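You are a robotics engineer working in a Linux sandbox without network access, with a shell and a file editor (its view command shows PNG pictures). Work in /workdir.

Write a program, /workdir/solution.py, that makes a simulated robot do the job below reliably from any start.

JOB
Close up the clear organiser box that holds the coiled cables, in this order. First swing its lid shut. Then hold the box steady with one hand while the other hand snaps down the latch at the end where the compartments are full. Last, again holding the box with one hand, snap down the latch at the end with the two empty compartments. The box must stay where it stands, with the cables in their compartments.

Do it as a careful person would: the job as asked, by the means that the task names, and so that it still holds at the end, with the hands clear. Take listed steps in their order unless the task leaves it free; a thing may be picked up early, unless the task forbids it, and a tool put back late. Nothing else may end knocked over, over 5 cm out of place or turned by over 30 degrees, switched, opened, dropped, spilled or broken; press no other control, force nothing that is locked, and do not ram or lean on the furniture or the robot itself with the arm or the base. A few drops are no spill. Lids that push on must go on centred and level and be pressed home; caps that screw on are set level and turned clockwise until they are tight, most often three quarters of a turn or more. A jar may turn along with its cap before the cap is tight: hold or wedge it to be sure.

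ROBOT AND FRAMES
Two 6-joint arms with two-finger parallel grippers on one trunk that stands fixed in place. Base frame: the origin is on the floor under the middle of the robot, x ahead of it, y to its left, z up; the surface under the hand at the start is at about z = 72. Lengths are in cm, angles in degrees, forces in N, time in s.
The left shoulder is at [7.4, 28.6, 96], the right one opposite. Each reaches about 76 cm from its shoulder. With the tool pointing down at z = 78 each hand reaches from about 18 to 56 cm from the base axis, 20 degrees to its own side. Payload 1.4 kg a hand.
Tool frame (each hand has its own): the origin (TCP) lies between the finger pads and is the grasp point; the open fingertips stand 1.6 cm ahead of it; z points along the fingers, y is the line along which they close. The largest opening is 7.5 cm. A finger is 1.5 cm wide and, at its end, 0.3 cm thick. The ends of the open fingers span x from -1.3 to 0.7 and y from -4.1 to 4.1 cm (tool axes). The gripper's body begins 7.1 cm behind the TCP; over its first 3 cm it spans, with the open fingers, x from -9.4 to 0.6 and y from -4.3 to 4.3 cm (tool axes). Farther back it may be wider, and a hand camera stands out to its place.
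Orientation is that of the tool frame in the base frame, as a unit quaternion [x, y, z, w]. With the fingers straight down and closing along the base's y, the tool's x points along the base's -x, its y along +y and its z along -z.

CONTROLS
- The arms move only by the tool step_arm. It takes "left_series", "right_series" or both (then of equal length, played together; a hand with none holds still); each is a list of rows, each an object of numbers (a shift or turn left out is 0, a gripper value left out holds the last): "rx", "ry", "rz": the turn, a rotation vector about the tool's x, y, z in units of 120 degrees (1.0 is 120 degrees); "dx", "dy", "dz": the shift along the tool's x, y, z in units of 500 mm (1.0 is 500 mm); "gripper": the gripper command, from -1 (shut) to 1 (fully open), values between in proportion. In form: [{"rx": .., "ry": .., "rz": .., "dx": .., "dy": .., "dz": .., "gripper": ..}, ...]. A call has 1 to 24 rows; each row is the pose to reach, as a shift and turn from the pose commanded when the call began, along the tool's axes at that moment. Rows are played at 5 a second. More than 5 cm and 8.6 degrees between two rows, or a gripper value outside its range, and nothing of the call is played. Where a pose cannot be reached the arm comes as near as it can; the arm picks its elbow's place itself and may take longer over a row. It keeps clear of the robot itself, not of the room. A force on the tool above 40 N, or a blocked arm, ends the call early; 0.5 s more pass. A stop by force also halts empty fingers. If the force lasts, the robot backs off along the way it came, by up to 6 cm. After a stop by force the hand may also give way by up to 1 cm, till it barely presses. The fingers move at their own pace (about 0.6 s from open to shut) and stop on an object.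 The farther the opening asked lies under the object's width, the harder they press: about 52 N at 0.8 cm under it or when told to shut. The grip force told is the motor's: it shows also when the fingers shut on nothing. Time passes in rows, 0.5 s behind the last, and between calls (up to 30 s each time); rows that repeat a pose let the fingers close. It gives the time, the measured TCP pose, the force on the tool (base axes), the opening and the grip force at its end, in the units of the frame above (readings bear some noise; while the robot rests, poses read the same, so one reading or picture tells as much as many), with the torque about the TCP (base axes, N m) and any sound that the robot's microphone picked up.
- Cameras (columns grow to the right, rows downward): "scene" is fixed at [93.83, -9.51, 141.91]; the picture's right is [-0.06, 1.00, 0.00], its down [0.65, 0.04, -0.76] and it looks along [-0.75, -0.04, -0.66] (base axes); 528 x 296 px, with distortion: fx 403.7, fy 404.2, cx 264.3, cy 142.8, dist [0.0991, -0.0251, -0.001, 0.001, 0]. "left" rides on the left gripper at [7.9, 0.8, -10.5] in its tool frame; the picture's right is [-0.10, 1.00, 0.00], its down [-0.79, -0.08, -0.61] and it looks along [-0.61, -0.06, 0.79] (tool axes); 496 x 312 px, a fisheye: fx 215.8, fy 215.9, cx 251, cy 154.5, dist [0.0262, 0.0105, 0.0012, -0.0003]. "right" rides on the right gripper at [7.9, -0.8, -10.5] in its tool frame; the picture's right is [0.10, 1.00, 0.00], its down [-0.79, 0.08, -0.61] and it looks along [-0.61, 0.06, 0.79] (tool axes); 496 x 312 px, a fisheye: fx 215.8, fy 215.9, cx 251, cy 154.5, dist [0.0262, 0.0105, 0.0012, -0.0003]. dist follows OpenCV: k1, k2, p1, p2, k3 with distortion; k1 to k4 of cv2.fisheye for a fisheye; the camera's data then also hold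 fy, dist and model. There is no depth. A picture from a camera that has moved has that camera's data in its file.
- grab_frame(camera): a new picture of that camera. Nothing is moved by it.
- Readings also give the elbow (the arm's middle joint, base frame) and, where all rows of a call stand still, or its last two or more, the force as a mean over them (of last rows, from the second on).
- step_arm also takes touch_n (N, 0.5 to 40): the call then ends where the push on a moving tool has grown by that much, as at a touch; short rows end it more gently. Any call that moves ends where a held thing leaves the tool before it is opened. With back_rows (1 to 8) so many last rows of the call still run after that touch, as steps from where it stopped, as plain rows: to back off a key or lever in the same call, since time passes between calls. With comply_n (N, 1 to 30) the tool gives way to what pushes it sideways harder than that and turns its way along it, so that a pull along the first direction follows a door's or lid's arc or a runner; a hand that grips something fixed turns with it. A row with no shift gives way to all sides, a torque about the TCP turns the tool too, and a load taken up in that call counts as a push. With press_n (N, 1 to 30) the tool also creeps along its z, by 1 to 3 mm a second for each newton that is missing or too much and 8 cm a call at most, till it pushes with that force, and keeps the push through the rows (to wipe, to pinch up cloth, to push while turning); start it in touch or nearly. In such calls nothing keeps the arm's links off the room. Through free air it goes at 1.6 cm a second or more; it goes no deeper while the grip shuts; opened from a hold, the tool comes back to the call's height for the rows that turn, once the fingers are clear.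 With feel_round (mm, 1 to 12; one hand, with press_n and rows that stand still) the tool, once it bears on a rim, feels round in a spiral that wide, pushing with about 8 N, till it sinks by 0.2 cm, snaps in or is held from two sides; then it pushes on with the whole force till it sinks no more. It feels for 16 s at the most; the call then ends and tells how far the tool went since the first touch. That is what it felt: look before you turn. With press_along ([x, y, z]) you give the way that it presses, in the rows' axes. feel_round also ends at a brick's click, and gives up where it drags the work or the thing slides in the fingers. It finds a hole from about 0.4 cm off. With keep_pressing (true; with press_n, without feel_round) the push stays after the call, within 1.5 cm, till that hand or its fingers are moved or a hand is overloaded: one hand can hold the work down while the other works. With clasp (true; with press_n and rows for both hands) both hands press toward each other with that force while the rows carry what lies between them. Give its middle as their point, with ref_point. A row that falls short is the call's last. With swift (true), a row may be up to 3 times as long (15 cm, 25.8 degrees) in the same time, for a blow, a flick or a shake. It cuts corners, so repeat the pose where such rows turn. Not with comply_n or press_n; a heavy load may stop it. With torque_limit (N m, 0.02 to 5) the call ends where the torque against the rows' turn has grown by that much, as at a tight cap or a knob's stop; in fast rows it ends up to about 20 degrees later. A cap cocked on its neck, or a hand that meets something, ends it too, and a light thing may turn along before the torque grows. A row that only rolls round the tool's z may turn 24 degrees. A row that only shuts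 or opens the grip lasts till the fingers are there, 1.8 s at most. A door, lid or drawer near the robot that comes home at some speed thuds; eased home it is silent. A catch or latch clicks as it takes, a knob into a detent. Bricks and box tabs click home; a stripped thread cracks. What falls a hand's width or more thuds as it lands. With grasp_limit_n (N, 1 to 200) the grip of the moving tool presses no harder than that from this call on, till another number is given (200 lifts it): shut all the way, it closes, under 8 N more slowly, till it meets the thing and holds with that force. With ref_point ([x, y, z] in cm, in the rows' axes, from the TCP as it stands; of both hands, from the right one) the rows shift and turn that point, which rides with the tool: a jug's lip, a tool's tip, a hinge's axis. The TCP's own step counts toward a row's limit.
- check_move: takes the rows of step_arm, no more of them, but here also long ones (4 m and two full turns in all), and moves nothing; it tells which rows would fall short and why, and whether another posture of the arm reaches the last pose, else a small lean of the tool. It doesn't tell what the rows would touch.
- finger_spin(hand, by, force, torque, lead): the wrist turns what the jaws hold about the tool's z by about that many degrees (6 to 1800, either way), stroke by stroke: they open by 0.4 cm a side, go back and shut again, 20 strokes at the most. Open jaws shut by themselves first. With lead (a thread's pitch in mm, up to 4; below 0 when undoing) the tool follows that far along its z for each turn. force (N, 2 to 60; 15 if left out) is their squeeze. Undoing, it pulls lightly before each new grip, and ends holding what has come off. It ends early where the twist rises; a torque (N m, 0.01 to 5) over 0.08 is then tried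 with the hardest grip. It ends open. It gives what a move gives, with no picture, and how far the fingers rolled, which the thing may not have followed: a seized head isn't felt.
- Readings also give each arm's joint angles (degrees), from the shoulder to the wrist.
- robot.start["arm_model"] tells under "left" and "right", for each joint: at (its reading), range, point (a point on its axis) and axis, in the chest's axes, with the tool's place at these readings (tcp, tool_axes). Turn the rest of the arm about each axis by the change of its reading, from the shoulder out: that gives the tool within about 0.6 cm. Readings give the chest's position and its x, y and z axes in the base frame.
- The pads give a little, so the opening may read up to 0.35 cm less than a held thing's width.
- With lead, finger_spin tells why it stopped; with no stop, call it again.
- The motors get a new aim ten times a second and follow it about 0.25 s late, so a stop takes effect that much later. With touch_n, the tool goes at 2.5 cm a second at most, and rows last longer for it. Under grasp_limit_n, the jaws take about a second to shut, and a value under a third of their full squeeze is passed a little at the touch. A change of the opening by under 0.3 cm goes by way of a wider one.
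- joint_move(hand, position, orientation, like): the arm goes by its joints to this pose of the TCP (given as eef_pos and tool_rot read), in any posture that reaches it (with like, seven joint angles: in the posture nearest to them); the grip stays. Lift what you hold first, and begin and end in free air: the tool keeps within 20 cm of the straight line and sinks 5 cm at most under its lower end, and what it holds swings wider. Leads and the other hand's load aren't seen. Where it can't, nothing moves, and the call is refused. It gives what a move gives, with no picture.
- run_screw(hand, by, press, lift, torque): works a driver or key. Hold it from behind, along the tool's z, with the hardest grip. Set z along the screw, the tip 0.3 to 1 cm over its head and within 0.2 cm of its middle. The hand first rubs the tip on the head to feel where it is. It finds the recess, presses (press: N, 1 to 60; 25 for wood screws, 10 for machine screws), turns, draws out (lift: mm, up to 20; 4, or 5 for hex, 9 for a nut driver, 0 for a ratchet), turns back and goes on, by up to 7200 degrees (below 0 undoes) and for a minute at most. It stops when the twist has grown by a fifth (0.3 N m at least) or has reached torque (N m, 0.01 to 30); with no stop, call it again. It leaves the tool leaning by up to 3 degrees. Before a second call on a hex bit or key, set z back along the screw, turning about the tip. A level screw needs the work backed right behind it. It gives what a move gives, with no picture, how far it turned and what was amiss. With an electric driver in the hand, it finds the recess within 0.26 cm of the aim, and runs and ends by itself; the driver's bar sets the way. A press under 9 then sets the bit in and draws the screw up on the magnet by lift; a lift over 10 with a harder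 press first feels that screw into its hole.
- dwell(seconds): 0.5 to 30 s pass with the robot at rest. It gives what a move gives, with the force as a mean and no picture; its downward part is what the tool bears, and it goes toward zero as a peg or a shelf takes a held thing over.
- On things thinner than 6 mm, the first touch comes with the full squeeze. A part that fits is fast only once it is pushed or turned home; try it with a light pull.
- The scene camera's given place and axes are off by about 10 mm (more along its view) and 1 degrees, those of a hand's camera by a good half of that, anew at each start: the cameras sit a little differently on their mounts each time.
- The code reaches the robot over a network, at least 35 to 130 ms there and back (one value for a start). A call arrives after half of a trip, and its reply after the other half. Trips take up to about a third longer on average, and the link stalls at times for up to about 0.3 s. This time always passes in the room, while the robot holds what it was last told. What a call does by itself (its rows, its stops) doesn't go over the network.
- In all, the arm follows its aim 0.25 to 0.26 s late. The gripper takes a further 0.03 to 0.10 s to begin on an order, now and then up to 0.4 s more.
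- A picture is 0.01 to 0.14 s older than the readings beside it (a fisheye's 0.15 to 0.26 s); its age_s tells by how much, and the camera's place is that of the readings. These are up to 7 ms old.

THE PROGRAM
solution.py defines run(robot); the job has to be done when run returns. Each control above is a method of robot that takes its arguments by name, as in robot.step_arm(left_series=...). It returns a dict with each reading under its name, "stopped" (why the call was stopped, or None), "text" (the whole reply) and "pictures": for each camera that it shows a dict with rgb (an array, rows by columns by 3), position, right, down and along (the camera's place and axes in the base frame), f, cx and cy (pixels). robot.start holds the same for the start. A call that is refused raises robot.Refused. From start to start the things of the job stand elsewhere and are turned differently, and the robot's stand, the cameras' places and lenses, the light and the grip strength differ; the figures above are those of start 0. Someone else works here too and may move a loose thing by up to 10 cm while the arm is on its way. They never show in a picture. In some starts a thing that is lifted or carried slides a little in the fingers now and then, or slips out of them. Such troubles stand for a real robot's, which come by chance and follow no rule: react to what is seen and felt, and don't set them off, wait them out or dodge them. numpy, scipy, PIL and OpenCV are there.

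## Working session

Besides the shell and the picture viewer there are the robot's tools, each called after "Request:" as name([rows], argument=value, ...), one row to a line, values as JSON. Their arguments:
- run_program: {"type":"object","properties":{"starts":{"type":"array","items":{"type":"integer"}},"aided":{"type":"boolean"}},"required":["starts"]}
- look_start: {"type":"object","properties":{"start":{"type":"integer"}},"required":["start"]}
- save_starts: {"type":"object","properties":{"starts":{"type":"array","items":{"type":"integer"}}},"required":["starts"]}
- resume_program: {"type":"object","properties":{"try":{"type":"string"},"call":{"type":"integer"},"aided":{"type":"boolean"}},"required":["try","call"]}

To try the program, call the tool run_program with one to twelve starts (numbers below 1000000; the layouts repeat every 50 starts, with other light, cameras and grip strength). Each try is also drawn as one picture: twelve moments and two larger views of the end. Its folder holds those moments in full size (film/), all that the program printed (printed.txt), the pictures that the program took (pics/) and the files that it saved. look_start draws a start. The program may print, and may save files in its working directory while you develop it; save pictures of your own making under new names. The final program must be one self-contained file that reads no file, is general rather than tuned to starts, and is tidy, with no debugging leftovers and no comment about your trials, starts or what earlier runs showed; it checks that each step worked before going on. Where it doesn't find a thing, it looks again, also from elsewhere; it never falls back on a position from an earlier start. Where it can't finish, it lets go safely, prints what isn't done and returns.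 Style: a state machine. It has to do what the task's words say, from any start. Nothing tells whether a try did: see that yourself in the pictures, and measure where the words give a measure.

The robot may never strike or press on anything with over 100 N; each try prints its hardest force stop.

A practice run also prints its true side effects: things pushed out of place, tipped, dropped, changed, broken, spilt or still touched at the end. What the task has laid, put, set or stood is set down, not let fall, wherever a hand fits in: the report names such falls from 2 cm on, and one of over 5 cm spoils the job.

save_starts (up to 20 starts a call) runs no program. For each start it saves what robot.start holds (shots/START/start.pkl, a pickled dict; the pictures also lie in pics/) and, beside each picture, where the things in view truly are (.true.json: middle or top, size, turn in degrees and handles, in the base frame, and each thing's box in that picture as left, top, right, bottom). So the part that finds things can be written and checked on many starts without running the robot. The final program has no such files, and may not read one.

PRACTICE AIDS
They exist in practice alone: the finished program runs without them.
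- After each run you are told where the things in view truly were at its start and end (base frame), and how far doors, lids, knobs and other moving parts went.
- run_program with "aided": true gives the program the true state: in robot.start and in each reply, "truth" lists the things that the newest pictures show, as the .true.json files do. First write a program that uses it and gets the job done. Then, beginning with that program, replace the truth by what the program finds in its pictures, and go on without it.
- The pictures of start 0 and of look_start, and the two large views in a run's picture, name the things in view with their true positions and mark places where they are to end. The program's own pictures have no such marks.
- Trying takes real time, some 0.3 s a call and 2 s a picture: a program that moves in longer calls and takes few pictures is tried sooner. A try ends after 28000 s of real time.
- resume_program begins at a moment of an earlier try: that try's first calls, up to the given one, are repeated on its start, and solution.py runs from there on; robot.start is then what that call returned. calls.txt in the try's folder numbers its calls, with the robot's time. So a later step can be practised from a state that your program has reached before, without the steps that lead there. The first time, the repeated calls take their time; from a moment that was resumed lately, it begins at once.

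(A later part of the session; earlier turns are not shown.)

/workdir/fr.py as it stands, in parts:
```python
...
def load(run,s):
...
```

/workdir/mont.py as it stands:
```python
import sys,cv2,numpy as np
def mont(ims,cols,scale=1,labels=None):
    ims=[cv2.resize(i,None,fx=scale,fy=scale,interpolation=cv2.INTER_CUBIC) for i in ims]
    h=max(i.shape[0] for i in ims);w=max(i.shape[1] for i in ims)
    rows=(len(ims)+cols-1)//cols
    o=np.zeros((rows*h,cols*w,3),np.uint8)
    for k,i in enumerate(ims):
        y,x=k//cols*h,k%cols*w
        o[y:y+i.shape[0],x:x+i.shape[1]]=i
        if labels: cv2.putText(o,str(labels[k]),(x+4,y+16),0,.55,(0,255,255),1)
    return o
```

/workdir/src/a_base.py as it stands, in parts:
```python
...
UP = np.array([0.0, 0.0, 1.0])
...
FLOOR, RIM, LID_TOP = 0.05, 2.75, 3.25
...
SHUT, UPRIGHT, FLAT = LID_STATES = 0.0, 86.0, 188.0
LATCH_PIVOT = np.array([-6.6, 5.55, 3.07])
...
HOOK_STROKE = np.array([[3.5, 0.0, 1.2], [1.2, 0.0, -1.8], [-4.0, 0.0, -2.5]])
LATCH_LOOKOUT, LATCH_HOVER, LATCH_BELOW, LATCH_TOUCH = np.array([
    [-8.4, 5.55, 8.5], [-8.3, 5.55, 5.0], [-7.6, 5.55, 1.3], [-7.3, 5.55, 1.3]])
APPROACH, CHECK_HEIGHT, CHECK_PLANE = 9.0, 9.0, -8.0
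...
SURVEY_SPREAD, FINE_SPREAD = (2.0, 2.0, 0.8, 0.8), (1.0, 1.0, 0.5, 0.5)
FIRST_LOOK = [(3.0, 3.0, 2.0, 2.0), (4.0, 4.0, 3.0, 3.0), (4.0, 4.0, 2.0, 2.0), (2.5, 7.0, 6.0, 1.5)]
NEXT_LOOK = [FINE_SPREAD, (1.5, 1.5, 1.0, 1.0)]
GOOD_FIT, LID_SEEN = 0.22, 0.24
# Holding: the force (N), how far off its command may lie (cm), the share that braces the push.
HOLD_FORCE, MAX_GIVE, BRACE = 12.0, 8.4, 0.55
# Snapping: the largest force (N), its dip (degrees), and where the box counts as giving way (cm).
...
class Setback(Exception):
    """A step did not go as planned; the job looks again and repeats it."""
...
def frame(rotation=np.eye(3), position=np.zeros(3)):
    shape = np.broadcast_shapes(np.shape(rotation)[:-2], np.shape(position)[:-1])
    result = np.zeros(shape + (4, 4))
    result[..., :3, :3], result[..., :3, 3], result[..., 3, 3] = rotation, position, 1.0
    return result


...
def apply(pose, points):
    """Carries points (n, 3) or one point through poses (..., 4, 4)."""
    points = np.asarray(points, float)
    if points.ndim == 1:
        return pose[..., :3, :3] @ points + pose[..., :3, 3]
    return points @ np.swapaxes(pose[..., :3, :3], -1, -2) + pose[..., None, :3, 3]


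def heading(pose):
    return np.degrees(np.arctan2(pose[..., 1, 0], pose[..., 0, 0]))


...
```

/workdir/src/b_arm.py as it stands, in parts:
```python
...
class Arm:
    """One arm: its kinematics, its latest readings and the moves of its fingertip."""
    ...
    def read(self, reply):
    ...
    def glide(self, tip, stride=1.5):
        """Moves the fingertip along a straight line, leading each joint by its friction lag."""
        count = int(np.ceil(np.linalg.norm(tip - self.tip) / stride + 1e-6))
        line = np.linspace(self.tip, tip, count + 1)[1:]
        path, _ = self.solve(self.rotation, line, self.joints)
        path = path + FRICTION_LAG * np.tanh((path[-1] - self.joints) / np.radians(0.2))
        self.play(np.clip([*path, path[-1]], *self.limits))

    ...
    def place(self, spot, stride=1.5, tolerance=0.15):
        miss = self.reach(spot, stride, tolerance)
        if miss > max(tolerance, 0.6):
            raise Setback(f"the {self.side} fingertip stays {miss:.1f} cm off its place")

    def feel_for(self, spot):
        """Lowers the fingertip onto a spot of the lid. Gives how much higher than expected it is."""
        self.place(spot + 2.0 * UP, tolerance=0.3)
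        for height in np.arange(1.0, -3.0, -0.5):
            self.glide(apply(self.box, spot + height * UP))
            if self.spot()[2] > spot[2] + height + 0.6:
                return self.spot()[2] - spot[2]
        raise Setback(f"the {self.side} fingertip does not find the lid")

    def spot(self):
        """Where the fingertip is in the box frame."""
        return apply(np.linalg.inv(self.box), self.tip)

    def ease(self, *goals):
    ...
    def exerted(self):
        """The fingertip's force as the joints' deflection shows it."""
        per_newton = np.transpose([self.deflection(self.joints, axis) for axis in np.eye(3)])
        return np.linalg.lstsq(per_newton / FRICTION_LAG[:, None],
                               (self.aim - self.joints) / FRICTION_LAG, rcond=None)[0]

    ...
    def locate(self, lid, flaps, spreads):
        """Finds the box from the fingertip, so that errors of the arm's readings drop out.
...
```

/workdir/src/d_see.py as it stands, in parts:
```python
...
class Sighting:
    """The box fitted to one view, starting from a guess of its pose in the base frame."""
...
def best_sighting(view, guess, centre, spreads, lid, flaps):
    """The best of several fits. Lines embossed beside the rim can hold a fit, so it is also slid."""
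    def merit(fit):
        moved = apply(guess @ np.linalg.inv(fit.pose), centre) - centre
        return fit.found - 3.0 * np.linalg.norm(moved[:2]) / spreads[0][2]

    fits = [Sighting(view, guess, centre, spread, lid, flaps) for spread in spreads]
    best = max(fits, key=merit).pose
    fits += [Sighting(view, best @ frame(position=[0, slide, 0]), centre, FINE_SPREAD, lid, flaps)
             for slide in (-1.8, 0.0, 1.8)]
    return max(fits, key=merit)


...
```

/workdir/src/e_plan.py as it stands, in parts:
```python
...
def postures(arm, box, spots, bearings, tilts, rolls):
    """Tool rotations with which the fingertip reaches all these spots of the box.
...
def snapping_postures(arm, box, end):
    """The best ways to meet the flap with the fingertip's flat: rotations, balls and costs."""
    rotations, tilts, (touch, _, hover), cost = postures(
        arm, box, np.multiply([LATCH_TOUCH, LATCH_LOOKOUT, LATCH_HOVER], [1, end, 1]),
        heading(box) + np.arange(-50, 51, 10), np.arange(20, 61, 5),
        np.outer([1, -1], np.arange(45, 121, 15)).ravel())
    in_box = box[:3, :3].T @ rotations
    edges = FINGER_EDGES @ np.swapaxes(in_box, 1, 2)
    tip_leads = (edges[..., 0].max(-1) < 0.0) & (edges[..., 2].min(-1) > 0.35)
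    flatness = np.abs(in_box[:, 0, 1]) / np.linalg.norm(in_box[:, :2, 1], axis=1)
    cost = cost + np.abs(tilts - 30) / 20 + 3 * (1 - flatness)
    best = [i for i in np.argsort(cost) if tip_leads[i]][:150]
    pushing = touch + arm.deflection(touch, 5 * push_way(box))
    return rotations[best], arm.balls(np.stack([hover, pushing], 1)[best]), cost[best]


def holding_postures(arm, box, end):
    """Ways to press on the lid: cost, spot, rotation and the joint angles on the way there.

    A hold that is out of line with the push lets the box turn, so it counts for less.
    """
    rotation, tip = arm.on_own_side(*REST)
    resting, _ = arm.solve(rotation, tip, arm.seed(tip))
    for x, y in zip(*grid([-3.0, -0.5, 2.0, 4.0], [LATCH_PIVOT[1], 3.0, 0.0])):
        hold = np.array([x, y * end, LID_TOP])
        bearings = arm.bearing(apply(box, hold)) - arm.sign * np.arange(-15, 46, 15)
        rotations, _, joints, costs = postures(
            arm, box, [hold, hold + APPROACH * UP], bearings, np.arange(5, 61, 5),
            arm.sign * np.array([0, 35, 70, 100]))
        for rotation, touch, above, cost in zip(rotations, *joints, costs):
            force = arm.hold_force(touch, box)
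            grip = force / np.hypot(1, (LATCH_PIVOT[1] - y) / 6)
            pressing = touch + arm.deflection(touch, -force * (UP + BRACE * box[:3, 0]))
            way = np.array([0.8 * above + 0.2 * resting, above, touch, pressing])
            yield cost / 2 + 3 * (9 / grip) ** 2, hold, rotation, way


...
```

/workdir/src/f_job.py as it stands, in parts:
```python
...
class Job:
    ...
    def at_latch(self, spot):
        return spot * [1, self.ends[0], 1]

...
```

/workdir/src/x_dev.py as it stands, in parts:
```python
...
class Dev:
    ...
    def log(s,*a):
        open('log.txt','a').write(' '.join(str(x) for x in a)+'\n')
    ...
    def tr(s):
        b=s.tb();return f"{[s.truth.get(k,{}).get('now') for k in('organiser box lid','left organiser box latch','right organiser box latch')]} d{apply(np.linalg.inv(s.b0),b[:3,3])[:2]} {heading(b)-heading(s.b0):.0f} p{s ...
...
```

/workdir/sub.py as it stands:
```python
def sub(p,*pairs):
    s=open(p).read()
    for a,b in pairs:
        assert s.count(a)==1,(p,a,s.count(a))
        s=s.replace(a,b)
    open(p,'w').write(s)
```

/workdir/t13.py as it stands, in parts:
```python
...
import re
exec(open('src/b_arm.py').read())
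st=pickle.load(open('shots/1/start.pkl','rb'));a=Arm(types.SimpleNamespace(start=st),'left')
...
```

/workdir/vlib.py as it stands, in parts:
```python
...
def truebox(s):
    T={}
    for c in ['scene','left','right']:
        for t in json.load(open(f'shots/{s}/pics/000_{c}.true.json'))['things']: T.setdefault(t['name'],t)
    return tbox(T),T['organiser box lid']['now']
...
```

```bash
cd /workdir; cat src/f_job.py; cat src/x_dev.py
```

```text
# ----------------------------------------------------------------------------- the job

class Job:
    """The state machine. Each state does one step, checks it and gives the next state."""

    def __init__(self, robot):
        self.robot = robot
        self.arms = left, right = Arm(robot, "left"), Arm(robot, "right")
        left.partner, right.partner = right, left
        self.box, self.lid, self.fullness, self.ends = None, None, 0.0, None
        self.flaps = {1: FLAP_OPEN, -1: FLAP_OPEN}
        self.snapper = self.holder = self.hold = self.holding = self.awaited_clicks = None
        self.seen_close = self.pushed = False
        self.setbacks, self.strokes, self.looks = 0, 0, []

    def run(self):
        state = self.prepare
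        while state and self.setbacks < MAX_SETBACKS:
            state = self.attempt(state)
        for _ in range(4):
            if self.attempt(self.stand_back) is None:
                break
        self.report()

    def attempt(self, state):
        try:
            return state()
        except (Setback, self.robot.Refused) as trouble:
            print(f"Setback: {trouble}")
            self.setbacks += 1
            return self.prepare

    def report(self):
        steps = ["shut the lid", "snap the latch at the full end", "snap the latch at the empty end"]
        done = 0 if self.lid != SHUT else 1 if self.ends is None else 3 - len(self.ends)
        print("Not done: " + ", ".join(steps[done:]) if steps[done:] else "The box is closed up.")

    def stand_back(self):
        """The pushing hand is the first to ease off, the holding hand the first to leave."""
        order = sorted(self.arms, key=lambda arm: arm is self.holder)
        for arm in order:
            if arm.way_out:
                arm.ease(arm.joints)
        for arm in order[::-1]:
            arm.withdraw()

    def begin_step(self):
        self.looks, self.pushed = [], False
        for arm in self.arms:
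            arm.tried, arm.clicks = [], 0

    def clicks(self):
        return sum(arm.clicks for arm in self.arms)

    def at_latch(self, spot):
        return spot * [1, self.ends[0], 1]

    def look_closely(self, arm, rotation, spot, lid):
        """Brings one hand over the box and takes over the box's place from what it sees.

        Gives the sighting, or None where the survey was so far off that a new plan is needed.
        """
        arm.partner.park(REST)
        sighting = arm.come_near(self.box, rotation, spot, lid, self.flaps)
        shift = (arm.box - self.box)[:3, 3] * [1, 1, 0]
        plan_holds = self.seen_close or np.linalg.norm(shift) < 2.0
        self.box, self.seen_close = frame(position=shift) @ self.box, True
        if plan_holds:
            return sighting
        arm.tried.pop()
        self.stand_back()
        return None

    def prepare(self):
        for arm in self.arms:
            if arm.eye is None:
                arm.calibrate()
            arm.skew = np.eye(3)
        return self.survey

    def survey(self):
        """Finds the box and the state of its lid. Each setback brings other views."""
        self.stand_back()
        for arm in self.arms:
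            arm.park(LOOKOUTS[self.setbacks % len(LOOKOUTS)])
        views = [arm.view() for arm in self.arms]
        views.append(View(self.robot.grab_frame(camera="scene")["pictures"]["scene"]))
        sightings, lid = search_bench(views)
        qualities = np.array([sighting.quality for sighting in sightings]).clip(0)
        if qualities.max() < 1.4 * GOOD_FIT:
            raise Setback("the box is not in sight")
        places = [[*sighting.pose[:2, 3], heading(sighting.pose)] for sighting in sightings]
        x, y, turned = np.average(places, 0, qualities ** 4 * [1, 1, 4])
        self.box, self.seen_close = frame(about("z", turned), [x, y, BENCH_Z]), False
        self.fullness += sum(sighting.fullness() for sighting in sightings)
        if self.ends is None:
            self.lid = lid
        if self.lid == FLAT:
            raise Setback("the lid lies flat on the bench, where no finger gets behind it")
        if self.lid == UPRIGHT:
            return self.shut_lid
        return self.check_latch if self.pushed else self.aim_at_flap

    def shut_lid(self):
        """Draws a fingertip over the lid's top edge from behind; the next survey checks it."""
        if self.strokes == MAX_STROKES:
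            return None
        edge = apply(lid_frame(UPRIGHT), LID_EDGE)
        arm, rotation, spot = plan_hook(self.arms, self.box, edge)
        sighting = self.look_closely(arm, rotation, spot + HOOK_LOOKOUT, UPRIGHT)
        if sighting is None:
            return self.shut_lid
        self.strokes += 1
        if sighting.shows_lid(UPRIGHT) < LID_SEEN / 2:
            self.lid = SHUT
            self.stand_back()
            return self.aim_at_flap
        spot = spot + apply(lid_frame(sighting.lid), LID_EDGE) - edge
        arm.way_out = [HOOK_LOOKOUT[2] * UP]
        arm.place(spot + HOOK_STROKE[0], 2.0, 1.0)
        for offset in HOOK_STROKE[1:] - 0.7 * (self.strokes - 1) * UP:
            arm.glide(apply(arm.box, spot + offset), 0.6)
        self.begin_step()
        return self.survey

    def aim_at_flap(self):
        """Poises one fingertip over the next latch while nothing hides the box from its camera."""
        ends = self.ends or ([1, -1] if self.fullness > 0 else [-1, 1])
        snapper, snapping, self.holding, self.hold = plan_latch(self.arms, self.box, ends[0])
        self.snapper, self.holder = snapper, snapper.partner
        sighting = self.look_closely(snapper, snapping, LATCH_LOOKOUT * [1, ends[0], 1], SHUT)
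        if sighting is None:
            return self.aim_at_flap
        if self.ends is None and sighting.shows_lid(UPRIGHT) > LID_SEEN:
            self.lid = UPRIGHT
            self.stand_back()
            return self.shut_lid
        self.ends = ends
        snapper.way_out = [-2.0 * self.box[:3, 0], 7.0 * UP]
        snapper.place(self.at_latch(LATCH_HOVER) + 0.5 * UP, tolerance=0.3)
        snapper.locate(SHUT, self.flaps, NEXT_LOOK)
        snapper.place(self.at_latch(LATCH_HOVER))
        return self.hold_box

    def hold_box(self):
        """Sets the other hand's fingertips on the lid and presses the box to the bench."""
        holder = self.holder
        holder.come_near(self.box, self.holding, self.hold + APPROACH * UP, SHUT, self.flaps)
        if np.linalg.norm((holder.box - self.box)[:2, 3]) > 3.5:
            raise Setback("the two hands see the box in different places")
        holder.way_out = [APPROACH * UP]
        holder.place(self.hold + 1.5 * UP, tolerance=0.3)
        force = holder.hold_force(holder.joints, holder.box)
        holder.ease(holder.loaded(holder.tip, -0.6 * force * UP))
        if holder.spot()[2] < LID_TOP - 1.0:
            raise Setback("the holding hand has missed the lid")
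        self.hold = holder.spot()
        holder.ease(holder.loaded(holder.tip, -force * UP))
        if holder.exerted()[2] > -0.6 * force:
            raise Setback("the holding hand does not bear on the lid")
        return self.fold_flap

    def fold_flap(self):
        """Strokes the flap down before the box's wall, farther out if the lid is in the way."""
        snapper = self.snapper
        self.flaps.pop(self.ends[0], None)
        self.awaited_clicks = max(2, self.clicks() + 1)
        for _ in range(4):
            if snapper.reach(self.at_latch(LATCH_BELOW), 0.6, 0.3) < 0.5:
                return self.snap_flap
            snapper.box = snapper.box @ frame(position=[-0.4, 0.0, 0.0])
            snapper.place(self.at_latch(LATCH_HOVER), tolerance=0.3)
        raise Setback("the fingertip does not get past the flap")

    def snap_flap(self):
        """Pushes the flap ever harder while the holder braces. It clicks at a notch, then home."""
        snapper, holder = self.snapper, self.holder
        tip, hold = apply(snapper.box, self.at_latch(LATCH_TOUCH)), apply(holder.box, self.hold)
        down, unbraced = holder.hold_force(holder.joints, self.box), holder.aim
        self.pushed = True
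        for force in np.arange(1.0, PUSH_FORCE):
            if self.clicks() >= self.awaited_clicks or snapper.spot()[0] > PUSH_LIMIT:
                break
            brace = min(BRACE * down, 0.7 * force) * self.box[:3, 0]
            snapper.ease(snapper.loaded(tip, force * push_way(self.box)),
                         holder.loaded(hold, -down * UP - brace))
        snapper.ease(snapper.joints, unbraced)
        self.stand_back()
        return self.check_latch

    def check_latch(self):
        """Looks along the latch's wall. Sound and sight must agree, or one outlast repeats."""
        sighting = self.look_closely(*plan_check(self.arms, self.box, self.ends[0]), SHUT)
        if sighting is None:
            return self.check_latch
        self.stand_back()
        bulge = sighting.bulge(self.ends[0])
        flush, heard = bulge < FLUSH_BULGE, self.clicks() >= 2
        self.looks.append(flush)
        if not (flush and (heard or sum(self.looks) > 1) or heard and len(self.looks) > 2):
            self.pushed = flush
            raise Setback(f"the latch is not surely snapped; it stands out {bulge:.1f} cm")
        self.flaps[self.ends.pop(0)] = 0.0
        self.begin_step()
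        return self.aim_at_flap if self.ends else None


def run(robot):
    Job(robot).run()


# ---- development logging (not part of the final program)
import pickle,time
np.set_printoptions(precision=2,suppress=True,linewidth=200)
DRY=False
class Dev:
    def __init__(s,robot):
        s.robot=robot;s.start=robot.start;s.Refused=robot.Refused;s.truth={};s.n=0;s.p0={};s.upd(robot.start);s.t=0;s.b0=s.tb();s.lines=[];s.state=''
    def upd(s,rep):
        for t in rep.get('truth') or []: s.truth[t['name']]=t
    def log(s,*a):
        open('log.txt','a').write(' '.join(str(x) for x in a)+'\n')
    def __getattr__(s,control):
        real=getattr(s.robot,control)
        def f(**k):
            rep=real(**k);s.upd(rep);s.rep=rep
            if control!='grab_frame':
                s.t=rep['t']
                ex=[l[:150] for l in rep['text'].split('\n') if not l.startswith(('left_','right_','chest','t:','right joints','left joints','stop'))]
                if (ex and control!='dwell') or rep['stopped']: s.log('     ',control,rep['t'],rep['stopped'],ex)
            else:
                A=s.job.arms;cam=k['camera']
                pickle.dump(dict(pic=rep['pictures'][cam],truth=dict(s.truth),cam=cam,tag=s.state,pose={a.side:a.pose for a in A},joints={a.side:a.joints for a in A},opening={a.side:a.opening for a in A},mount={a.side:a.mount for a in A},box={a.side:a.box for a in A},skew={a.side:a.skew for a in A},lid=s.job.lid,flaps=dict(s.job.flaps)),open(f'snap_{s.n:03d}_{cam}_{s.state}.pkl','wb'));s.n+=1
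            return rep
        return f
    def tb(s):
        b=s.truth.get('clear organiser box')
        return frame(about('z',b['yaw']+90.),[*b['centre'][:2],72])@frame(position=[.24,0,0]) if b else np.eye(4)
    def tr(s):
        b=s.tb();return f"{[s.truth.get(k,{}).get('now') for k in('organiser box lid','left organiser box latch','right organiser box latch')]} d{apply(np.linalg.inv(s.b0),b[:3,3])[:2]} {heading(b)-heading(s.b0):.0f} p{s.plugs()}"
    def plugs(s):
        o=[]
        for k in('back left coiled white cable','back middle coiled white cable','front left coiled white cable'):
            t=s.truth.get(k+' small plug')
            if t:o.append('%.0f'%((t['yaw']-s.p0.setdefault(k,t['yaw'])+180)%360-180))
        return ','.join(o)
def run(robot):
    global search_bench,best_sighting
    D=Dev(robot);J=D.job=Job(D)
    def wrap(name):
        real=getattr(J,name)
        def f():
            D.state=name
            try: return real()
            except Exception as e: D.log('!!',e);raise
            finally: D.log('==',name,D.t,D.tr(),*([J.box[:2,3],heading(J.box).round(1),'true',D.tb()[:2,3],heading(D.tb()).round(),'lid',J.lid,'full %.2f'%J.fullness] if name=='survey' and J.box is not None else [J.flaps,J.clicks()] if name=='check_latch' else [J.snapper.spot()] if name=='fold_flap' else [J.hold,J.holder.spot(),J.holder.exerted()@J.box[:3,:3]] if name=='hold_box' else []))
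        setattr(J,name,f)
    for n in('prepare','survey','shut_lid','aim_at_flap','hold_box','fold_flap','snap_flap','check_latch'):wrap(n)
    ol=Arm.locate
    def locate(a,*x):
        old=a.box;S=ol(a,*x);R=a.rotation
        D.log('   see',D.n-1,a.side,'q %.2f'%S.quality,'lid %.0f u%.2f'%(S.lid,S.shows_lid(UPRIGHT)),'chg',apply(np.linalg.inv(old),a.box[:3,3]),'vs true',apply(np.linalg.inv(D.tb()),a.box[:3,3]),'skew',np.degrees(rotation_vector(a.skew)).round(1),'tilt %.0f'%np.degrees(np.arccos(-R[2,2])),'e%.0f'%np.degrees(a.joints[2]))
        return S
    Arm.locate=locate
    obs=best_sighting
    def best_sighting(v,g,*x):
        S=obs(v,g,*x)
        if S.quality<=GOOD_FIT or np.linalg.norm(apply(g@np.linalg.inv(S.pose),x[0])-x[0])>7:D.log('   poor',D.n-1,'%.2f'%S.quality,(S.pose-g)[:3,3])
        return S
    osb=search_bench
    def search_bench(v):
        S,lid=osb(v);D.log('   survey',*['%s %.0f q%.2f u%.2f fl%.2f f%.2f |'%(s.pose[:2,3].round(1),heading(s.pose),s.quality,s.shows_lid(UPRIGHT),s.shows_lid(FLAT),s.fullness()) for s in S]);return S,lid
    op=Arm.ease
    def ease(a,*g):
        op(a,*g);R=J.box[:3,:3]
        D.log('     press',a.side,D.tr(),a.spot(),a.exerted()@R,*(['hold',J.holder.spot(),J.holder.exerted()@R] if len(g)>1 else []))
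    Arm.ease=ease
    ofa=Sighting.bulge
    def fa(S,end):
        r=ofa(S,end);D.log('   BULGE %.2f'%r,'cam',np.linalg.inv(S.seen)[:3,3],D.tr());return r
    Sighting.bulge=fa
    if DRY:
        osn=J.snap_flap;done=set()
        def sn():
            if J.ends[0] in done:return osn()
            done.add(J.ends[0]);return J.check_latch
        J.snap_flap=sn
    J.run();D.log('END',D.t,D.tr())
```

```bash
cd /workdir; ls shots | tr '\n' ' '; echo; ls shots/0 shots/0/pics; python - <<'E'
import json,glob
f=glob.glob('/workdir/shots/3/pics/*scene*.true.json')[0]
for t in json.load(open(f)) if isinstance(json.load(open(f)),list) else json.load(open(f)).get('things',json.load(open(f))):
    print(str(t)[:200])
E
cat plan_test.py
```

```text
0 1 10 11 12 13 14 15 16 17 18 19 2 20 21 22 23 24 25 26 27 28 29 3 30 31 32 33 34 35 36 37 38 39 4 5 6 7 8 9 
shots/0:
pics
start.pkl

shots/0/pics:
000_left.json
000_left.png
000_left.true.json
000_right.json
000_right.png
000_right.true.json
000_scene.json
000_scene.png
000_scene.true.json
{'name': 'organiser box lid', 'centre': [60.8, 0.6, 81.3], 'handles': [[60.2, 0.7, 87.7]], 'moves': 'turns', 'axis': [0.26, 0.97, 0.0], 'pivot': [60.6, 0.6, 74.7], 'now': 86.3, 'shut_open': [0.0, 200.
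{'name': 'clear organiser box', 'centre': [54.1, 2.4, 73.3], 'size': [20.3, 13.2, 2.7], 'yaw': -105.0, 'tilt': 0, 'foot_top_z': [72.0, 74.7], 'box': [231, 204, 346, 284]}
{'name': 'coiled ivory cable small plug', 'centre': [48.6, 2.9, 73.5], 'size': [1.1, 0.6, 2.8], 'yaw': 161.0, 'tilt': 86, 'foot_top_z': [73.1, 73.9], 'box': [268, 215, 283, 220]}
{'name': 'front left coiled white cable wide plug', 'centre': [51.5, 10.1, 73.4], 'size': [1.5, 0.8, 3.8], 'yaw': 16.0, 'tilt': 89, 'foot_top_z': [72.9, 73.9], 'box': [306, 208, 320, 221]}
{'name': 'coiled ivory cable', 'centre': [51.1, 3.3, 72.7], 'corners': [[52.4, 0.4, 72.8], [53.7, 4.8, 73.2], [49.6, 5.7, 73.1], [48.7, 1.3, 72.7]], 'top_z': 73.7, 'box': [267, 215, 299, 242]}
{'name': 'front left coiled white cable', 'centre': [53.1, 9.4, 72.7], 'corners': [[54.6, 6.9, 73.4], [55.4, 11.0, 72.7], [51.7, 12.3, 72.5], [50.5, 8.0, 72.7]], 'top_z': 73.6, 'box': [299, 211, 328, 
{'name': 'coiled ivory cable wide plug', 'centre': [52.7, 2.4, 73.3], 'size': [1.5, 0.8, 3.8], 'yaw': -167.0, 'tilt': 90, 'foot_top_z': [72.9, 73.8], 'box': [273, 228, 290, 242]}
{'name': 'front left coiled white cable small plug', 'centre': [54.8, 11.0, 73.4], 'size': [1.1, 0.6, 2.8], 'yaw': 20.0, 'tilt': 86, 'foot_top_z': [73.0, 73.9], 'box': [320, 221, 330, 231]}
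{'name': 'back middle coiled white cable wide plug', 'centre': [55.9, 1.4, 73.3], 'size': [1.5, 0.8, 3.8], 'yaw': 28.0, 'tilt': 86, 'foot_top_z': [72.8, 73.9], 'box': [280, 241, 294, 257]}
{'name': 'back left coiled white cable small plug', 'centre': [58.1, 10.8, 73.3], 'size': [1.1, 0.6, 2.8], 'yaw': 90.0, 'tilt': 88, 'foot_top_z': [72.9, 73.7], 'box': [327, 233, 337, 246]}
{'name': 'back left coiled white cable wide plug', 'centre': [58.6, 6.4, 73.9], 'size': [1.5, 0.8, 3.8], 'yaw': 109.0, 'tilt': 96, 'foot_top_z': [73.3, 74.5], 'box': [309, 240, 323, 256]}
{'name': 'back middle coiled white cable', 'centre': [57.5, 1.2, 72.8], 'corners': [[58.7, -1.4, 73.8], [59.7, 3.1, 72.4], [56.1, 4.2, 72.4], [54.9, -0.2, 72.6]], 'top_z': 73.9, 'box': [274, 243, 305,
{'name': 'back middle coiled white cable small plug', 'centre': [59.1, 3.0, 73.5], 'size': [1.1, 0.6, 2.8], 'yaw': 21.0, 'tilt': 80, 'foot_top_z': [73.0, 74.1], 'box': [297, 253, 308, 265]}
{'name': 'back left coiled white cable', 'centre': [59.2, 8.1, 72.7], 'corners': [[60.3, 5.4, 72.7], [61.8, 9.6, 73.2], [57.7, 10.7, 72.7], [56.4, 6.6, 72.6]], 'top_z': 73.7, 'box': [308, 236, 341, 26
from vlib import *
for f in('b_arm','e_plan'): exec(open(f'src/{f}.py').read())
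import multiprocessing as mp
np.set_printoptions(precision=1)
def desc(a,R,box,spot):
    z=R[:,2];b=np.degrees(np.arctan2(z[1],z[0]));t=np.degrees(np.arccos(-z[2]));r=np.degrees(rotation_vector(tool_rotation(b,t,0.).T@R)[2])
    j=a.solve(R,apply(box,spot),a.seed(apply(box,spot)))[0]
    return f'{a.side[0].upper()} b{b-heading(box):.0f} t{t:.0f} r{r:.0f} e{np.degrees(j[2]):.0f}',j
def one(s,shift=(0,0,0)):
    if ',' in s: x,y,h=map(float,s.split(','));box=frame(about('z',h),[x,y,72]);s0=0
    else: box,_=truebox(s);s0=s
    st=pickle.load(open(f'shots/{s0}/start.pkl','rb'));R=types.SimpleNamespace(start=st)
    L,Rr=Arm(R,'left'),Arm(R,'right');t0=time.time()
    for a in(L,Rr):p=st['pictures'][a.side];a.eye=View(p,free=clear_of_fingers(p,a.mount))
    o=f'{s} {box[0,3]:.0f},{box[1,3]:.0f},{heading(box):.0f} '
    try:a,r,spot=plan_hook([L,Rr],box,apply(lid_frame(UPRIGHT),LID_EDGE));o+=f'{desc(a,r,box,spot+HOOK_STROKE[0])[0]} v{spot[1]:.0f}'
    except Setback as e:o+=str(e)
    for e in(1,-1):
        try:
            sn,r1,r2,hold=plan_latch([L,Rr],box,e);ho=L if sn is Rr else Rr
            d1,j1=desc(sn,r1,box,LATCH_TOUCH*[1,e,1]);d2,j2=desc(ho,r2,box,hold)
            c1=sn.balls(j1);c2=ho.balls(j2);ra=BALL_RADII;gap=(cdist(c1,c2)-ra-ra[:,None]).min()
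            F=ho.hold_force(j2,box)
            o+=f' | {d1} / {d2} ({hold[0]:.0f},{hold[1]*e:.0f}) F{F:.0f} g{F/np.hypot(1,(5.55-hold[1]*e)/6):.0f} gap{gap:.0f}'
            sn,r,sp=plan_check([L,Rr],box,e);c=apply(np.linalg.inv(box)@frame(r,apply(box,sp)-r@TIP)@sn.mount,np.zeros(3));o+=f' {sn.side[0]}{c[0]:.1f}'
        except Setback as e_:o+=' | '+str(e_)
    return o+' %.0fs'%(time.time()-t0)
if __name__=='__main__':
    with mp.Pool(2) as p:
        for r in p.imap(one,sys.argv[1:]):print(r)
```

View /workdir/start0/pics/000_scene.png

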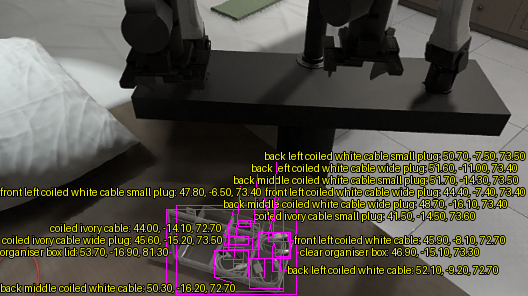

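```bash
cd /workdir; cat vlib.py | head -40; python - <<'E'
from vlib import *
import json,glob
names={}
for s in range(40):
    box,_=truebox(str(s))
    p=[apply(box,[-10.5,e*5.55,0]) for e in(1,-1)]
    print(s,box[:2,3].round(),round(float(heading(box))),'touch x',[round(q[0]) for q in p],end=' | ')
    for f in glob.glob(f'shots/{s}/pics/*.true.json'):
        for t in json.load(open(f)): names[t['name']]=names.get(t['name'],0)+1
print([n for n in names if 'cable' not in n])
E
```

```text
import pickle,json,sys,time,types,glob
for f in('a_base','c_cam','d_see'): exec(open(f'/workdir/src/{f}.py').read())
from mont import mont
np.set_printoptions(precision=2,suppress=True,linewidth=200)
def truebox(s):
    T={}
    for c in ['scene','left','right']:
        for t in json.load(open(f'shots/{s}/pics/000_{c}.true.json'))['things']: T.setdefault(t['name'],t)
    return tbox(T),T['organiser box lid']['now']
def tbox(T):
    b=T['clear organiser box'];return frame(about('z',b['yaw']+90.),[*b['centre'][:2],72])@frame(position=[.24,0,0])
def draw(view,parts,scale=3,crop=True,half=None):
    im=view.picture['rgb'][:,:,::-1].astype(float);pts=np.concatenate([project(view.picture,apply(p,e.points)) for e,p in parts])
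    c=np.clip((pts.min(0)+pts.max(0))/2,0,[495,311]).astype(int);h=half or 80
    im=cv2.copyMakeBorder(im,h,h,h,h,0)[c[1]:c[1]+2*h,c[0]:c[0]+2*h]
    im=(255*np.clip(im/np.percentile(im,99.5),0,1)**.9).astype(np.uint8);im=cv2.resize(im,None,fx=scale,fy=scale,interpolation=cv2.INTER_CUBIC)
    for k,(e,p) in enumerate(parts):
        for q in project(view.picture,apply(p,e.points)):
            cv2.circle(im,tuple(np.round(((q-c+h+.5)*scale-.5)*4).astype(int).tolist()),4,[(0,0,255),(0,200,0),(255,0,0),(255,0,255)][k%4],-1,cv2.LINE_AA,2)
    return im
def snaps(pat):
    for f in sorted(glob.glob(pat)):
        d=pickle.load(open(f,'rb'))
        if 'pose' in d: d['name']=f.split('/')[1][-7:]+f.split('snap')[1][:-4];yield d
def ang(d,k):return d['truth'].get(k,{}).get('now',88.)
def mounts(run):
    M={}
    for d in snaps(run+'/snap_*open.pkl'):
        m=find_mount([d['pic']],np.linalg.inv(d['pose'][d['cam']])@camera_pose(d['pic']),7.5);M[d['cam']]=m,clear_of_fingers(d['pic'],m)
    return M
def mkview(d,M):
    if d['cam']=='scene':return View(d['pic'])
    m,free=M[d['cam']];return View(d['pic'],d['pose'][d['cam']]@m,free)
def drawS(S,scale=2,half=100):
    P=np.linalg.inv(S.view.camera)@S.pose;L=P@lid_frame(S.lid)
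    return draw(S.view,[(BODY,P),(LID,L)]+[(FLAP,L@flap_frame(e,a)) for e,a in S.flaps.items()],scale,half=half)
def dview(d):
    c=d['cam']
    if c=='scene':return View(d['pic'])
    return View(d['pic'],d['pose'][c]@d['mount'][c],clear_of_fingers(d['pic'],d['mount'][c]))
0 [ 47. -15.] -15 touch x [38, 36] | Traceback (most recent call last):
  File "<stdin>", line 9, in <module>
TypeError: string indices must be integers, not 'str'
```

```bash
cd /workdir; python - <<'E'
from vlib import *
import json,glob
names={}
for s in range(40):
    box,_=truebox(str(s))
    p=[apply(box,[-10.5,e*5.55,0]) for e in(1,-1)]
    print(s,box[:2,3].round(),round(float(heading(box))),[round(q[0]) for q in p],end=' | ')
    for f in glob.glob(f'shots/{s}/pics/*.true.json'):
        for t in json.load(open(f))['things']: names[t['name']]=names.get(t['name'],0)+1
print([n for n in names if 'cable' not in n])
ims=[]
for s in (0,5,9,14,22,33):
    im=cv2.imread(f'shots/{s}/pics/000_scene.png');im=(255*(im/255.)**.6).astype(np.uint8);ims.append(im)
cv2.imwrite('v/a.png',np.vstack([np.hstack(ims[i:i+2]) for i in(0,2,4)]))
E
```

```text
0 [ 47. -15.] -15 [38, 36] | 1 [48. 16.] -15 [39, 36] | 2 [59.  3.] -15 [50, 47] | 3 [54.  2.] -15 [46, 43] | 4 [51.  6.] -15 [42, 39] | 5 [46. 11.] -15 [37, 34] | 6 [49.  7.] -15 [41, 38] | 7 [41.  9.] -15 [32, 29] | 8 [46. 11.] -15 [37, 34] | 9 [ 46. -10.] -15 [37, 34] | 10 [53. -4.] -15 [45, 42] | 11 [50.  7.] -15 [41, 38] | 12 [45. 12.] -15 [36, 33] | 13 [48. -7.] -15 [40, 37] | 14 [54. -4.] 30 [42, 48] | 15 [55.  0.] 30 [43, 49] | 16 [62.  1.] -15 [54, 51] | 17 [61. -4.] -15 [52, 49] | 18 [54. -9.] -15 [45, 42] | 19 [68. -4.] -15 [59, 56] | 20 [62. -0.] -15 [53, 50] | 21 [56.  1.] -15 [47, 44] | 22 [49.  8.] -15 [40, 37] | 23 [54. -1.] -15 [45, 42] | 24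 [60. -3.] -15 [51, 48] | 25 [57. -5.] -15 [49, 46] | 26 [56.  1.] -15 [47, 44] | 27 [49. -7.] -15 [40, 37] | 28 [50.  6.] -15 [42, 39] | 29 [59. -2.] -15 [50, 47] | 30 [59.  4.] -15 [50, 47] | 31 [44.  6.] -15 [35, 32] | 32 [49. 15.] -15 [40, 37] | 33 [51. -4.] -15 [43, 40] | 34 [ 46. -10.] -15 [37, 34] | 35 [52.  5.] -15 [43, 40] | 36 [56.  1.] -15 [47, 44] | 37 [60.  4.] -15 [51, 48] | 38 [ 50. -12.] -15 [41, 38] | 39 [52. -3.] -15 [44, 41] | ['organiser box lid', 'clear organiser box', 'right bench drawer', 'left organiser box latch', 'right organiser box latch', 'right white pillow']
```

View /workdir/v/a.png

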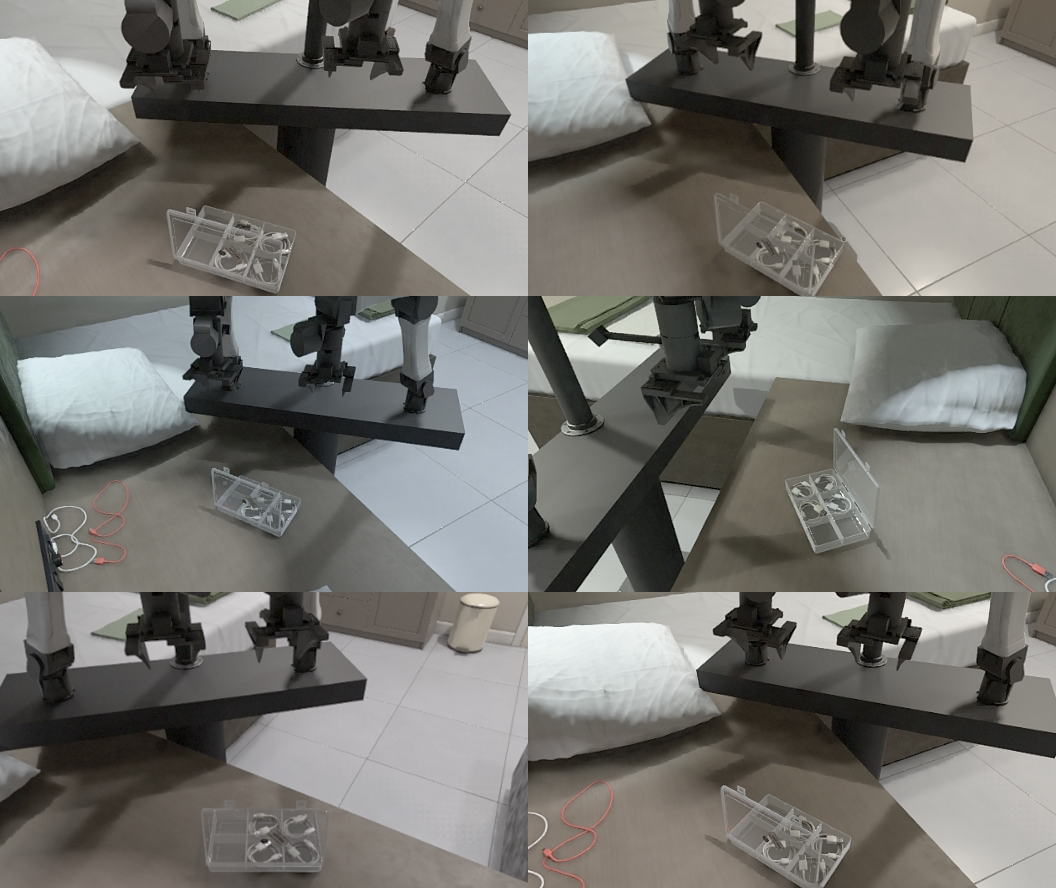

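```bash
cd /workdir; cp -r src src_c7; export OMP_NUM_THREADS=1 OPENBLAS_NUM_THREADS=1; python plan_test.py 16 17 19 20 37 32 6 1 0 14 7 3 > v/plans_old.txt; cat v/plans_old.txt
python - <<'E'
from sub import sub
sub('src/a_base.py',
("""LATCH_LOOKOUT, LATCH_HOVER, LATCH_BELOW, LATCH_TOUCH = np.array([
    [-8.4, 5.55, 8.5], [-8.3, 5.55, 5.0], [-7.6, 5.55, 1.3], [-7.3, 5.55, 1.3]])""",
"""LATCH_LOOKOUT, LATCH_LID, LATCH_HOVER, LATCH_BELOW, LATCH_TOUCH = np.array([
    [-8.4, 5.55, 8.5], [-5.1, 5.55, LID_TOP], [-8.3, 5.55, 5.0], [-7.6, 5.55, 1.15], [-7.3, 5.55, 1.15]])"""),
("NEXT_LOOK = [FINE_SPREAD, (1.5, 1.5, 1.0, 1.0)]","NEXT_LOOK = [(1.0, 1.0, 0.5, 0.2), (2.0, 2.0, 1.0, 0.2)]"),
("HOLD_FORCE, MAX_GIVE, BRACE = 12.0, 8.4, 0.55","HOLD_FORCE, MAX_GIVE, BRACE = 12.0, 7.8, 0.55\n# With the fingers' closing line steeper than this (a sine) their smooth backs bear, not the pads.\nPADS_BEAR = 0.62"))
sub('src/d_see.py',
("""    best = max(fits, key=merit).pose
    fits += [Sighting(view, best @ frame(position=[0, slide, 0]), centre, FINE_SPREAD, lid, flaps)""",
"""    best, fine = max(fits, key=merit).pose, np.minimum(FINE_SPREAD, spreads[0])
    fits += [Sighting(view, best @ frame(position=[0, slide, 0]), centre, fine, lid, flaps)"""))
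s=open('src/b_arm.py').read()
a=s.index('    def feel_for(');b=s.index('    def spot(')
s=s[:a]+'''    def feel_for(self, spot):
        """Lowers the fingertip onto the lid, and slides the box along the line of sight to agree."""
        sight = apply(self.box, spot) - (self.pose @ self.mount)[:3, 3]
        self.glide(apply(self.box, spot + 3.0 * UP))
        for height in np.arange(2.0, -3.0, -0.5):
            self.glide(apply(self.box, spot + height * UP))
            excess = self.spot()[2] - spot[2]
            if excess > height + 0.6:
                self.box = frame(position=sight * excess / sight[2]) @ self.box
                return
        raise Setback(f"the {self.side} fingertip does not find the lid")

'''+s[b:]
open('src/b_arm.py','w').write(s)
sub('src/e_plan.py',
("""    rotations, tilts, (touch, _, hover), cost = postures(
        arm, box, np.multiply([LATCH_TOUCH, LATCH_LOOKOUT, LATCH_HOVER], [1, end, 1]),""",
"""    rotations, tilts, (touch, _, _, hover), cost = postures(
        arm, box, np.multiply([LATCH_TOUCH, LATCH_LID, LATCH_LOOKOUT, LATCH_HOVER], [1, end, 1]),"""),
("arm.sign * np.array([0, 35, 70, 100]))","arm.sign * np.array([0, 30, 50, 70, 100]))"),
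("""            grip = force / np.hypot(1, (LATCH_PIVOT[1] - y) / 6)
""","""            grip = force / np.hypot(1, (LATCH_PIVOT[1] - y) / 6)
            if abs(rotation[2, 1]) > PADS_BEAR:
                grip /= 2
"""))
sub('src/f_job.py',
("""        snapper.way_out = [-2.0 * self.box[:3, 0], 7.0 * UP]
        snapper.place(self.at_latch(LATCH_HOVER) + 0.5 * UP, tolerance=0.3)
        snapper.locate(SHUT, self.flaps, NEXT_LOOK)
""","""        snapper.way_out = [5.0 * UP]
        snapper.feel_for(self.at_latch(LATCH_LID))
        snapper.place(self.at_latch(LATCH_HOVER) + 0.5 * UP, tolerance=0.3)
        felt = snapper.box[2, 3]
        snapper.locate(SHUT, self.flaps, NEXT_LOOK)
        snapper.box[2, 3] = felt
        snapper.way_out = [-2.0 * self.box[:3, 0], 7.0 * UP]
"""))
sub('src/x_dev.py',
("    op=Arm.ease\n","""    off=Arm.feel_for
    def feel_for(a,sp):
        old=a.box;off(a,sp);D.log('   FELT',apply(np.linalg.inv(old),a.box[:3,3]),'at',a.spot(),'F',a.exerted(),'e%.0f'%np.degrees(a.joints[2]),D.tr())
    Arm.feel_for=feel_for
    op=Arm.ease
"""))
E
python plan_test.py 16 17 19 20 37 32 6 1 0 14 7 3; cat lg.py
```

```text
16 62,1,-15 R b41 t60 r-90 e58 v0 | L b-40 t35 r-120 e83 / R b93 t55 r-70 e51 (-0,6) F6 g6 gap5 l-8.2 | L b-10 t35 r-105 e93 / R b83 t50 r-70 e69 (4,6) F6 g6 gap5 r-8.1 12s
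17 61,-4,-15 R b37 t50 r-90 e60 v0 | L b-40 t30 r-120 e78 / R b88 t55 r-70 e65 (2,6) F6 g6 gap6 l-8.0 | L b-30 t30 r-120 e77 / R b81 t40 r0 e68 (-0,6) F7 g7 gap3 r-8.2 12s
19 68,-4,-15 R b29 t55 r-90 e57 v-8 | L b-40 t40 r-120 e61 / R b85 t55 r-70 e50 (-0,3) F6 g5 gap6 l-8.7 | L b-30 t35 r-120 e59 / R b77 t55 r-70 e59 (4,6) F6 g6 gap6 r-8.2 10s
20 62,-0,-15 R b39 t55 r-90 e56 v0 | L b-40 t35 r-120 e84 / R b92 t55 r-70 e59 (-0,6) F6 g6 gap5 l-8.0 | L b0 t30 r-90 e82 / R b82 t45 r-35 e57 (4,6) F6 g6 gap3 r-8.1 12s
37 60,4,-15 L b-25 t50 r90 e59 v0 | L b-40 t35 r-120 e94 / R b96 t55 r-70 e56 (-0,6) F6 g6 gap5 l-8.0 | L b-10 t40 r-105 e110 / R b91 t40 r0 e65 (-3,6) F8 g8 gap3 l-8.0 12s
32 49,15,-15 L b-4 t30 r90 e82 v0 | L b-10 t30 r-75 e133 / R b109 t55 r-70 e60 (-0,6) F6 g6 gap5 l-7.4 | L b-20 t30 r-120 e140 / R b102 t40 r0 e61 (2,6) F8 g8 gap6 l-7.8 16s
6 49,7,-15 L b-11 t30 r90 e68 v0 | L b-10 t30 r-75 e130 / R b101 t45 r-70 e63 (4,6) F6 g6 gap5 l-7.4 | L b0 t30 r-90 e129 / R b64 t25 r0 e63 (4,6) F9 g9 gap5 l-7.8 20s
1 48,16,-15 L b-3 t30 r90 e86 v0 | R b50 t50 r-45 e59 / L b-41 t10 r-0 e67 (4,6) F10 g10 gap6 l-7.4 | R b50 t45 r-60 e99 / L b-22 t5 r0 e65 (2,3) F12 g11 gap4 l-7.8 17s
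0 47,-15,-15 R b31 t30 r-90 e92 v0 | L b-40 t30 r-120 e104 / R b33 t5 r0 e68 (2,0) F12 g9 gap6 r-8.0 | L b-20 t40 r105 e81 / R b41 t5 r-0 e73 (4,6) F12 g12 gap7 r-8.1 20s
14 54,-4,30 L b-60 t40 r90 e65 v0 | R b10 t30 r120 e118 / L b-104 t35 r0 e67 (4,6) F9 g9 gap8 r-7.9 | R b40 t30 r120 e89 / L b-112 t45 r70 e65 (-0,6) F7 g7 gap5 r-7.3 20s
7 41,9,-15 R b57 t30 r-90 e74 v0 | L b-40 t30 r-120 e144 / R b106 t30 r-35 e67 (4,3) F8 g8 gap7 l-7.4 | R b50 t40 r-60 e123 / L b-34 t5 r0 e67 (4,3) F12 g11 gap6 l-7.8 24s
3 54,2,-15 R b60 t40 r-90 e61 v0 | L b-40 t35 r-120 e110 / R b96 t45 r-70 e64 (2,6) F6 g6 gap6 r-7.3 | L b0 t30 r-90 e109 / R b57 t30 r0 e65 (4,6) F8 g8 gap5 l-7.8 18s
16 62,1,-15 R b41 t60 r-90 e58 v0 | L b-40 t40 r-120 e87 / R b93 t50 r-50 e60 (-3,3) F6 g5 gap4 l-8.2 | L b-10 t45 r-105 e103 / R b87 t40 r0 e59 (-3,6) F7 g7 gap4 r-8.1 15s
17 61,-4,-15 R b37 t50 r-90 e60 v0 | L b-40 t40 r-120 e88 / R b44 t35 r0 e60 (-3,3) F6 g6 gap3 l-8.0 | L b-30 t30 r-120 e77 / R b81 t40 r0 e68 (-0,6) F7 g7 gap3 r-8.2 14s
19 68,-4,-15 R b29 t55 r-90 e57 v-8 | L b-30 t45 r-105 e74 / R b72 t50 r-50 e62 (-3,3) F5 g5 gap2 l-8.7 | L b-10 t45 r-105 e78 / R b78 t50 r-50 e56 (2,6) F5 g5 gap5 r-8.2 13s
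20 62,-0,-15 R b39 t55 r-90 e56 v0 | L b-40 t35 r-120 e84 / R b90 t50 r-50 e57 (-0,3) F6 g5 gap5 l-8.0 | L b0 t30 r-90 e82 / R b83 t45 r-30 e64 (2,6) F6 g6 gap2 r-8.1 14s
37 60,4,-15 L b-25 t50 r90 e59 v0 | L b-40 t30 r-120 e90 / R b95 t50 r-50 e55 (-0,3) F6 g5 gap4 l-8.0 | L b-10 t40 r-105 e110 / R b91 t40 r0 e65 (-3,6) F7 g7 gap4 l-8.0 18s
32 49,15,-15 L b-4 t30 r90 e82 v0 | R b20 t55 r60 e65 / L b-27 t5 r-0 e61 (2,6) F11 g11 gap6 l-7.4 | R b50 t45 r-60 e100 / L b-23 t10 r0 e69 (2,3) F10 g9 gap3 l-7.8 19s
6 49,7,-15 L b-11 t30 r90 e68 v0 | L b-40 t35 r-120 e126 / R b103 t40 r-30 e66 (-0,3) F7 g6 gap5 l-7.4 | L b0 t30 r-90 e129 / R b64 t25 r0 e63 (4,6) F8 g8 gap5 l-7.8 22s
1 48,16,-15 L b-3 t30 r90 e86 v0 | R b50 t50 r-90 e63 / L b-26 t5 r-0 e67 (2,6) F11 g11 gap6 l-7.4 | R b50 t45 r-60 e99 / L b-22 t5 r0 e65 (2,3) F11 g10 gap4 l-7.8 19s
0 47,-15,-15 R b31 t30 r-90 e92 v0 | L b-40 t30 r-120 e104 / R b33 t5 r0 e68 (2,0) F12 g9 gap6 r-8.0 | L b-20 t40 r105 e81 / R b41 t5 r-0 e73 (4,6) F12 g12 gap7 r-8.1 18s
14 54,-4,30 L b-60 t40 r90 e65 v0 | R b10 t30 r120 e118 / L b-104 t35 r0 e67 (4,6) F8 g8 gap8 r-7.9 | R b40 t30 r120 e89 / L b-112 t45 r30 e64 (-0,3) F7 g6 gap6 r-7.3 21s
7 41,9,-15 R b57 t30 r-90 e74 v0 | L b-40 t30 r-120 e144 / R b106 t25 r-50 e66 (4,3) F8 g7 gap6 l-7.4 | R b50 t40 r-60 e123 / L b-34 t5 r0 e67 (4,3) F11 g10 gap6 l-7.8 22s
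3 54,2,-15 R b60 t40 r-90 e61 v0 | L b-40 t40 r-120 e113 / R b96 t35 r-50 e63 (-0,3) F6 g6 gap5 r-7.3 | L b0 t30 r-90 e109 / R b57 t30 r0 e65 (4,6) F7 g7 gap5 l-7.8 17s
import sys,re,glob
full=len(sys.argv)>2 and sys.argv[2]=='full'
for f in sorted(glob.glob(f'runs/{sys.argv[1]}*/log.txt')) if '_' not in sys.argv[1] else [f'runs/{sys.argv[1]}/log.txt']:
    print('####',f[5:-8])
    L=[re.sub(r'(?<![\d.])-?0\.0+(?!\d)','0',re.sub(r'\[ ','[',re.sub(' +',' ',l.strip()))).replace('88.0','88').replace('None','N') for l in open(f)];o=[]
    for i,l in enumerate(L):
        if full:
            if not l.startswith('survey'):print(l[:175])
            continue
        nx=L[i+1:i+3]
        if l.startswith('see'):
            w=l.split();vs=[float(x) for x in re.search(r'vs true \[([^\]]*)',l)[1].split()];ch=[float(x) for x in re.search(r'chg \[([^\]]*)',l)[1].split()]
            hover=L[i-1].startswith('see') and L[i+1].startswith('== aim')
            o.append(f'{w[1]}{w[2][0]}:{w[4]}'+(f' vs{vs}' if max(map(abs,vs[:2]))>1.4 else '')+(f' chg{ch}' if hover and max(map(abs,ch))>.4 else ''));continue
        keep=l.startswith(('!!','poor','BULGE','END','== survey')) or l.startswith('press') and 'hold' in l and len(nx)>1 and nx[1].startswith('== snap')
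        if l.startswith('== fold'):o.append('fold'+l[l.index('['):l.index(']')+1]+l[l.rindex('['):])
        if 'heard' in l:o.append(l[l.index('heard')+7:-2][:20])
        if keep:print(' '.join(o),'>' if o else '',l[:140]);o=[]
```

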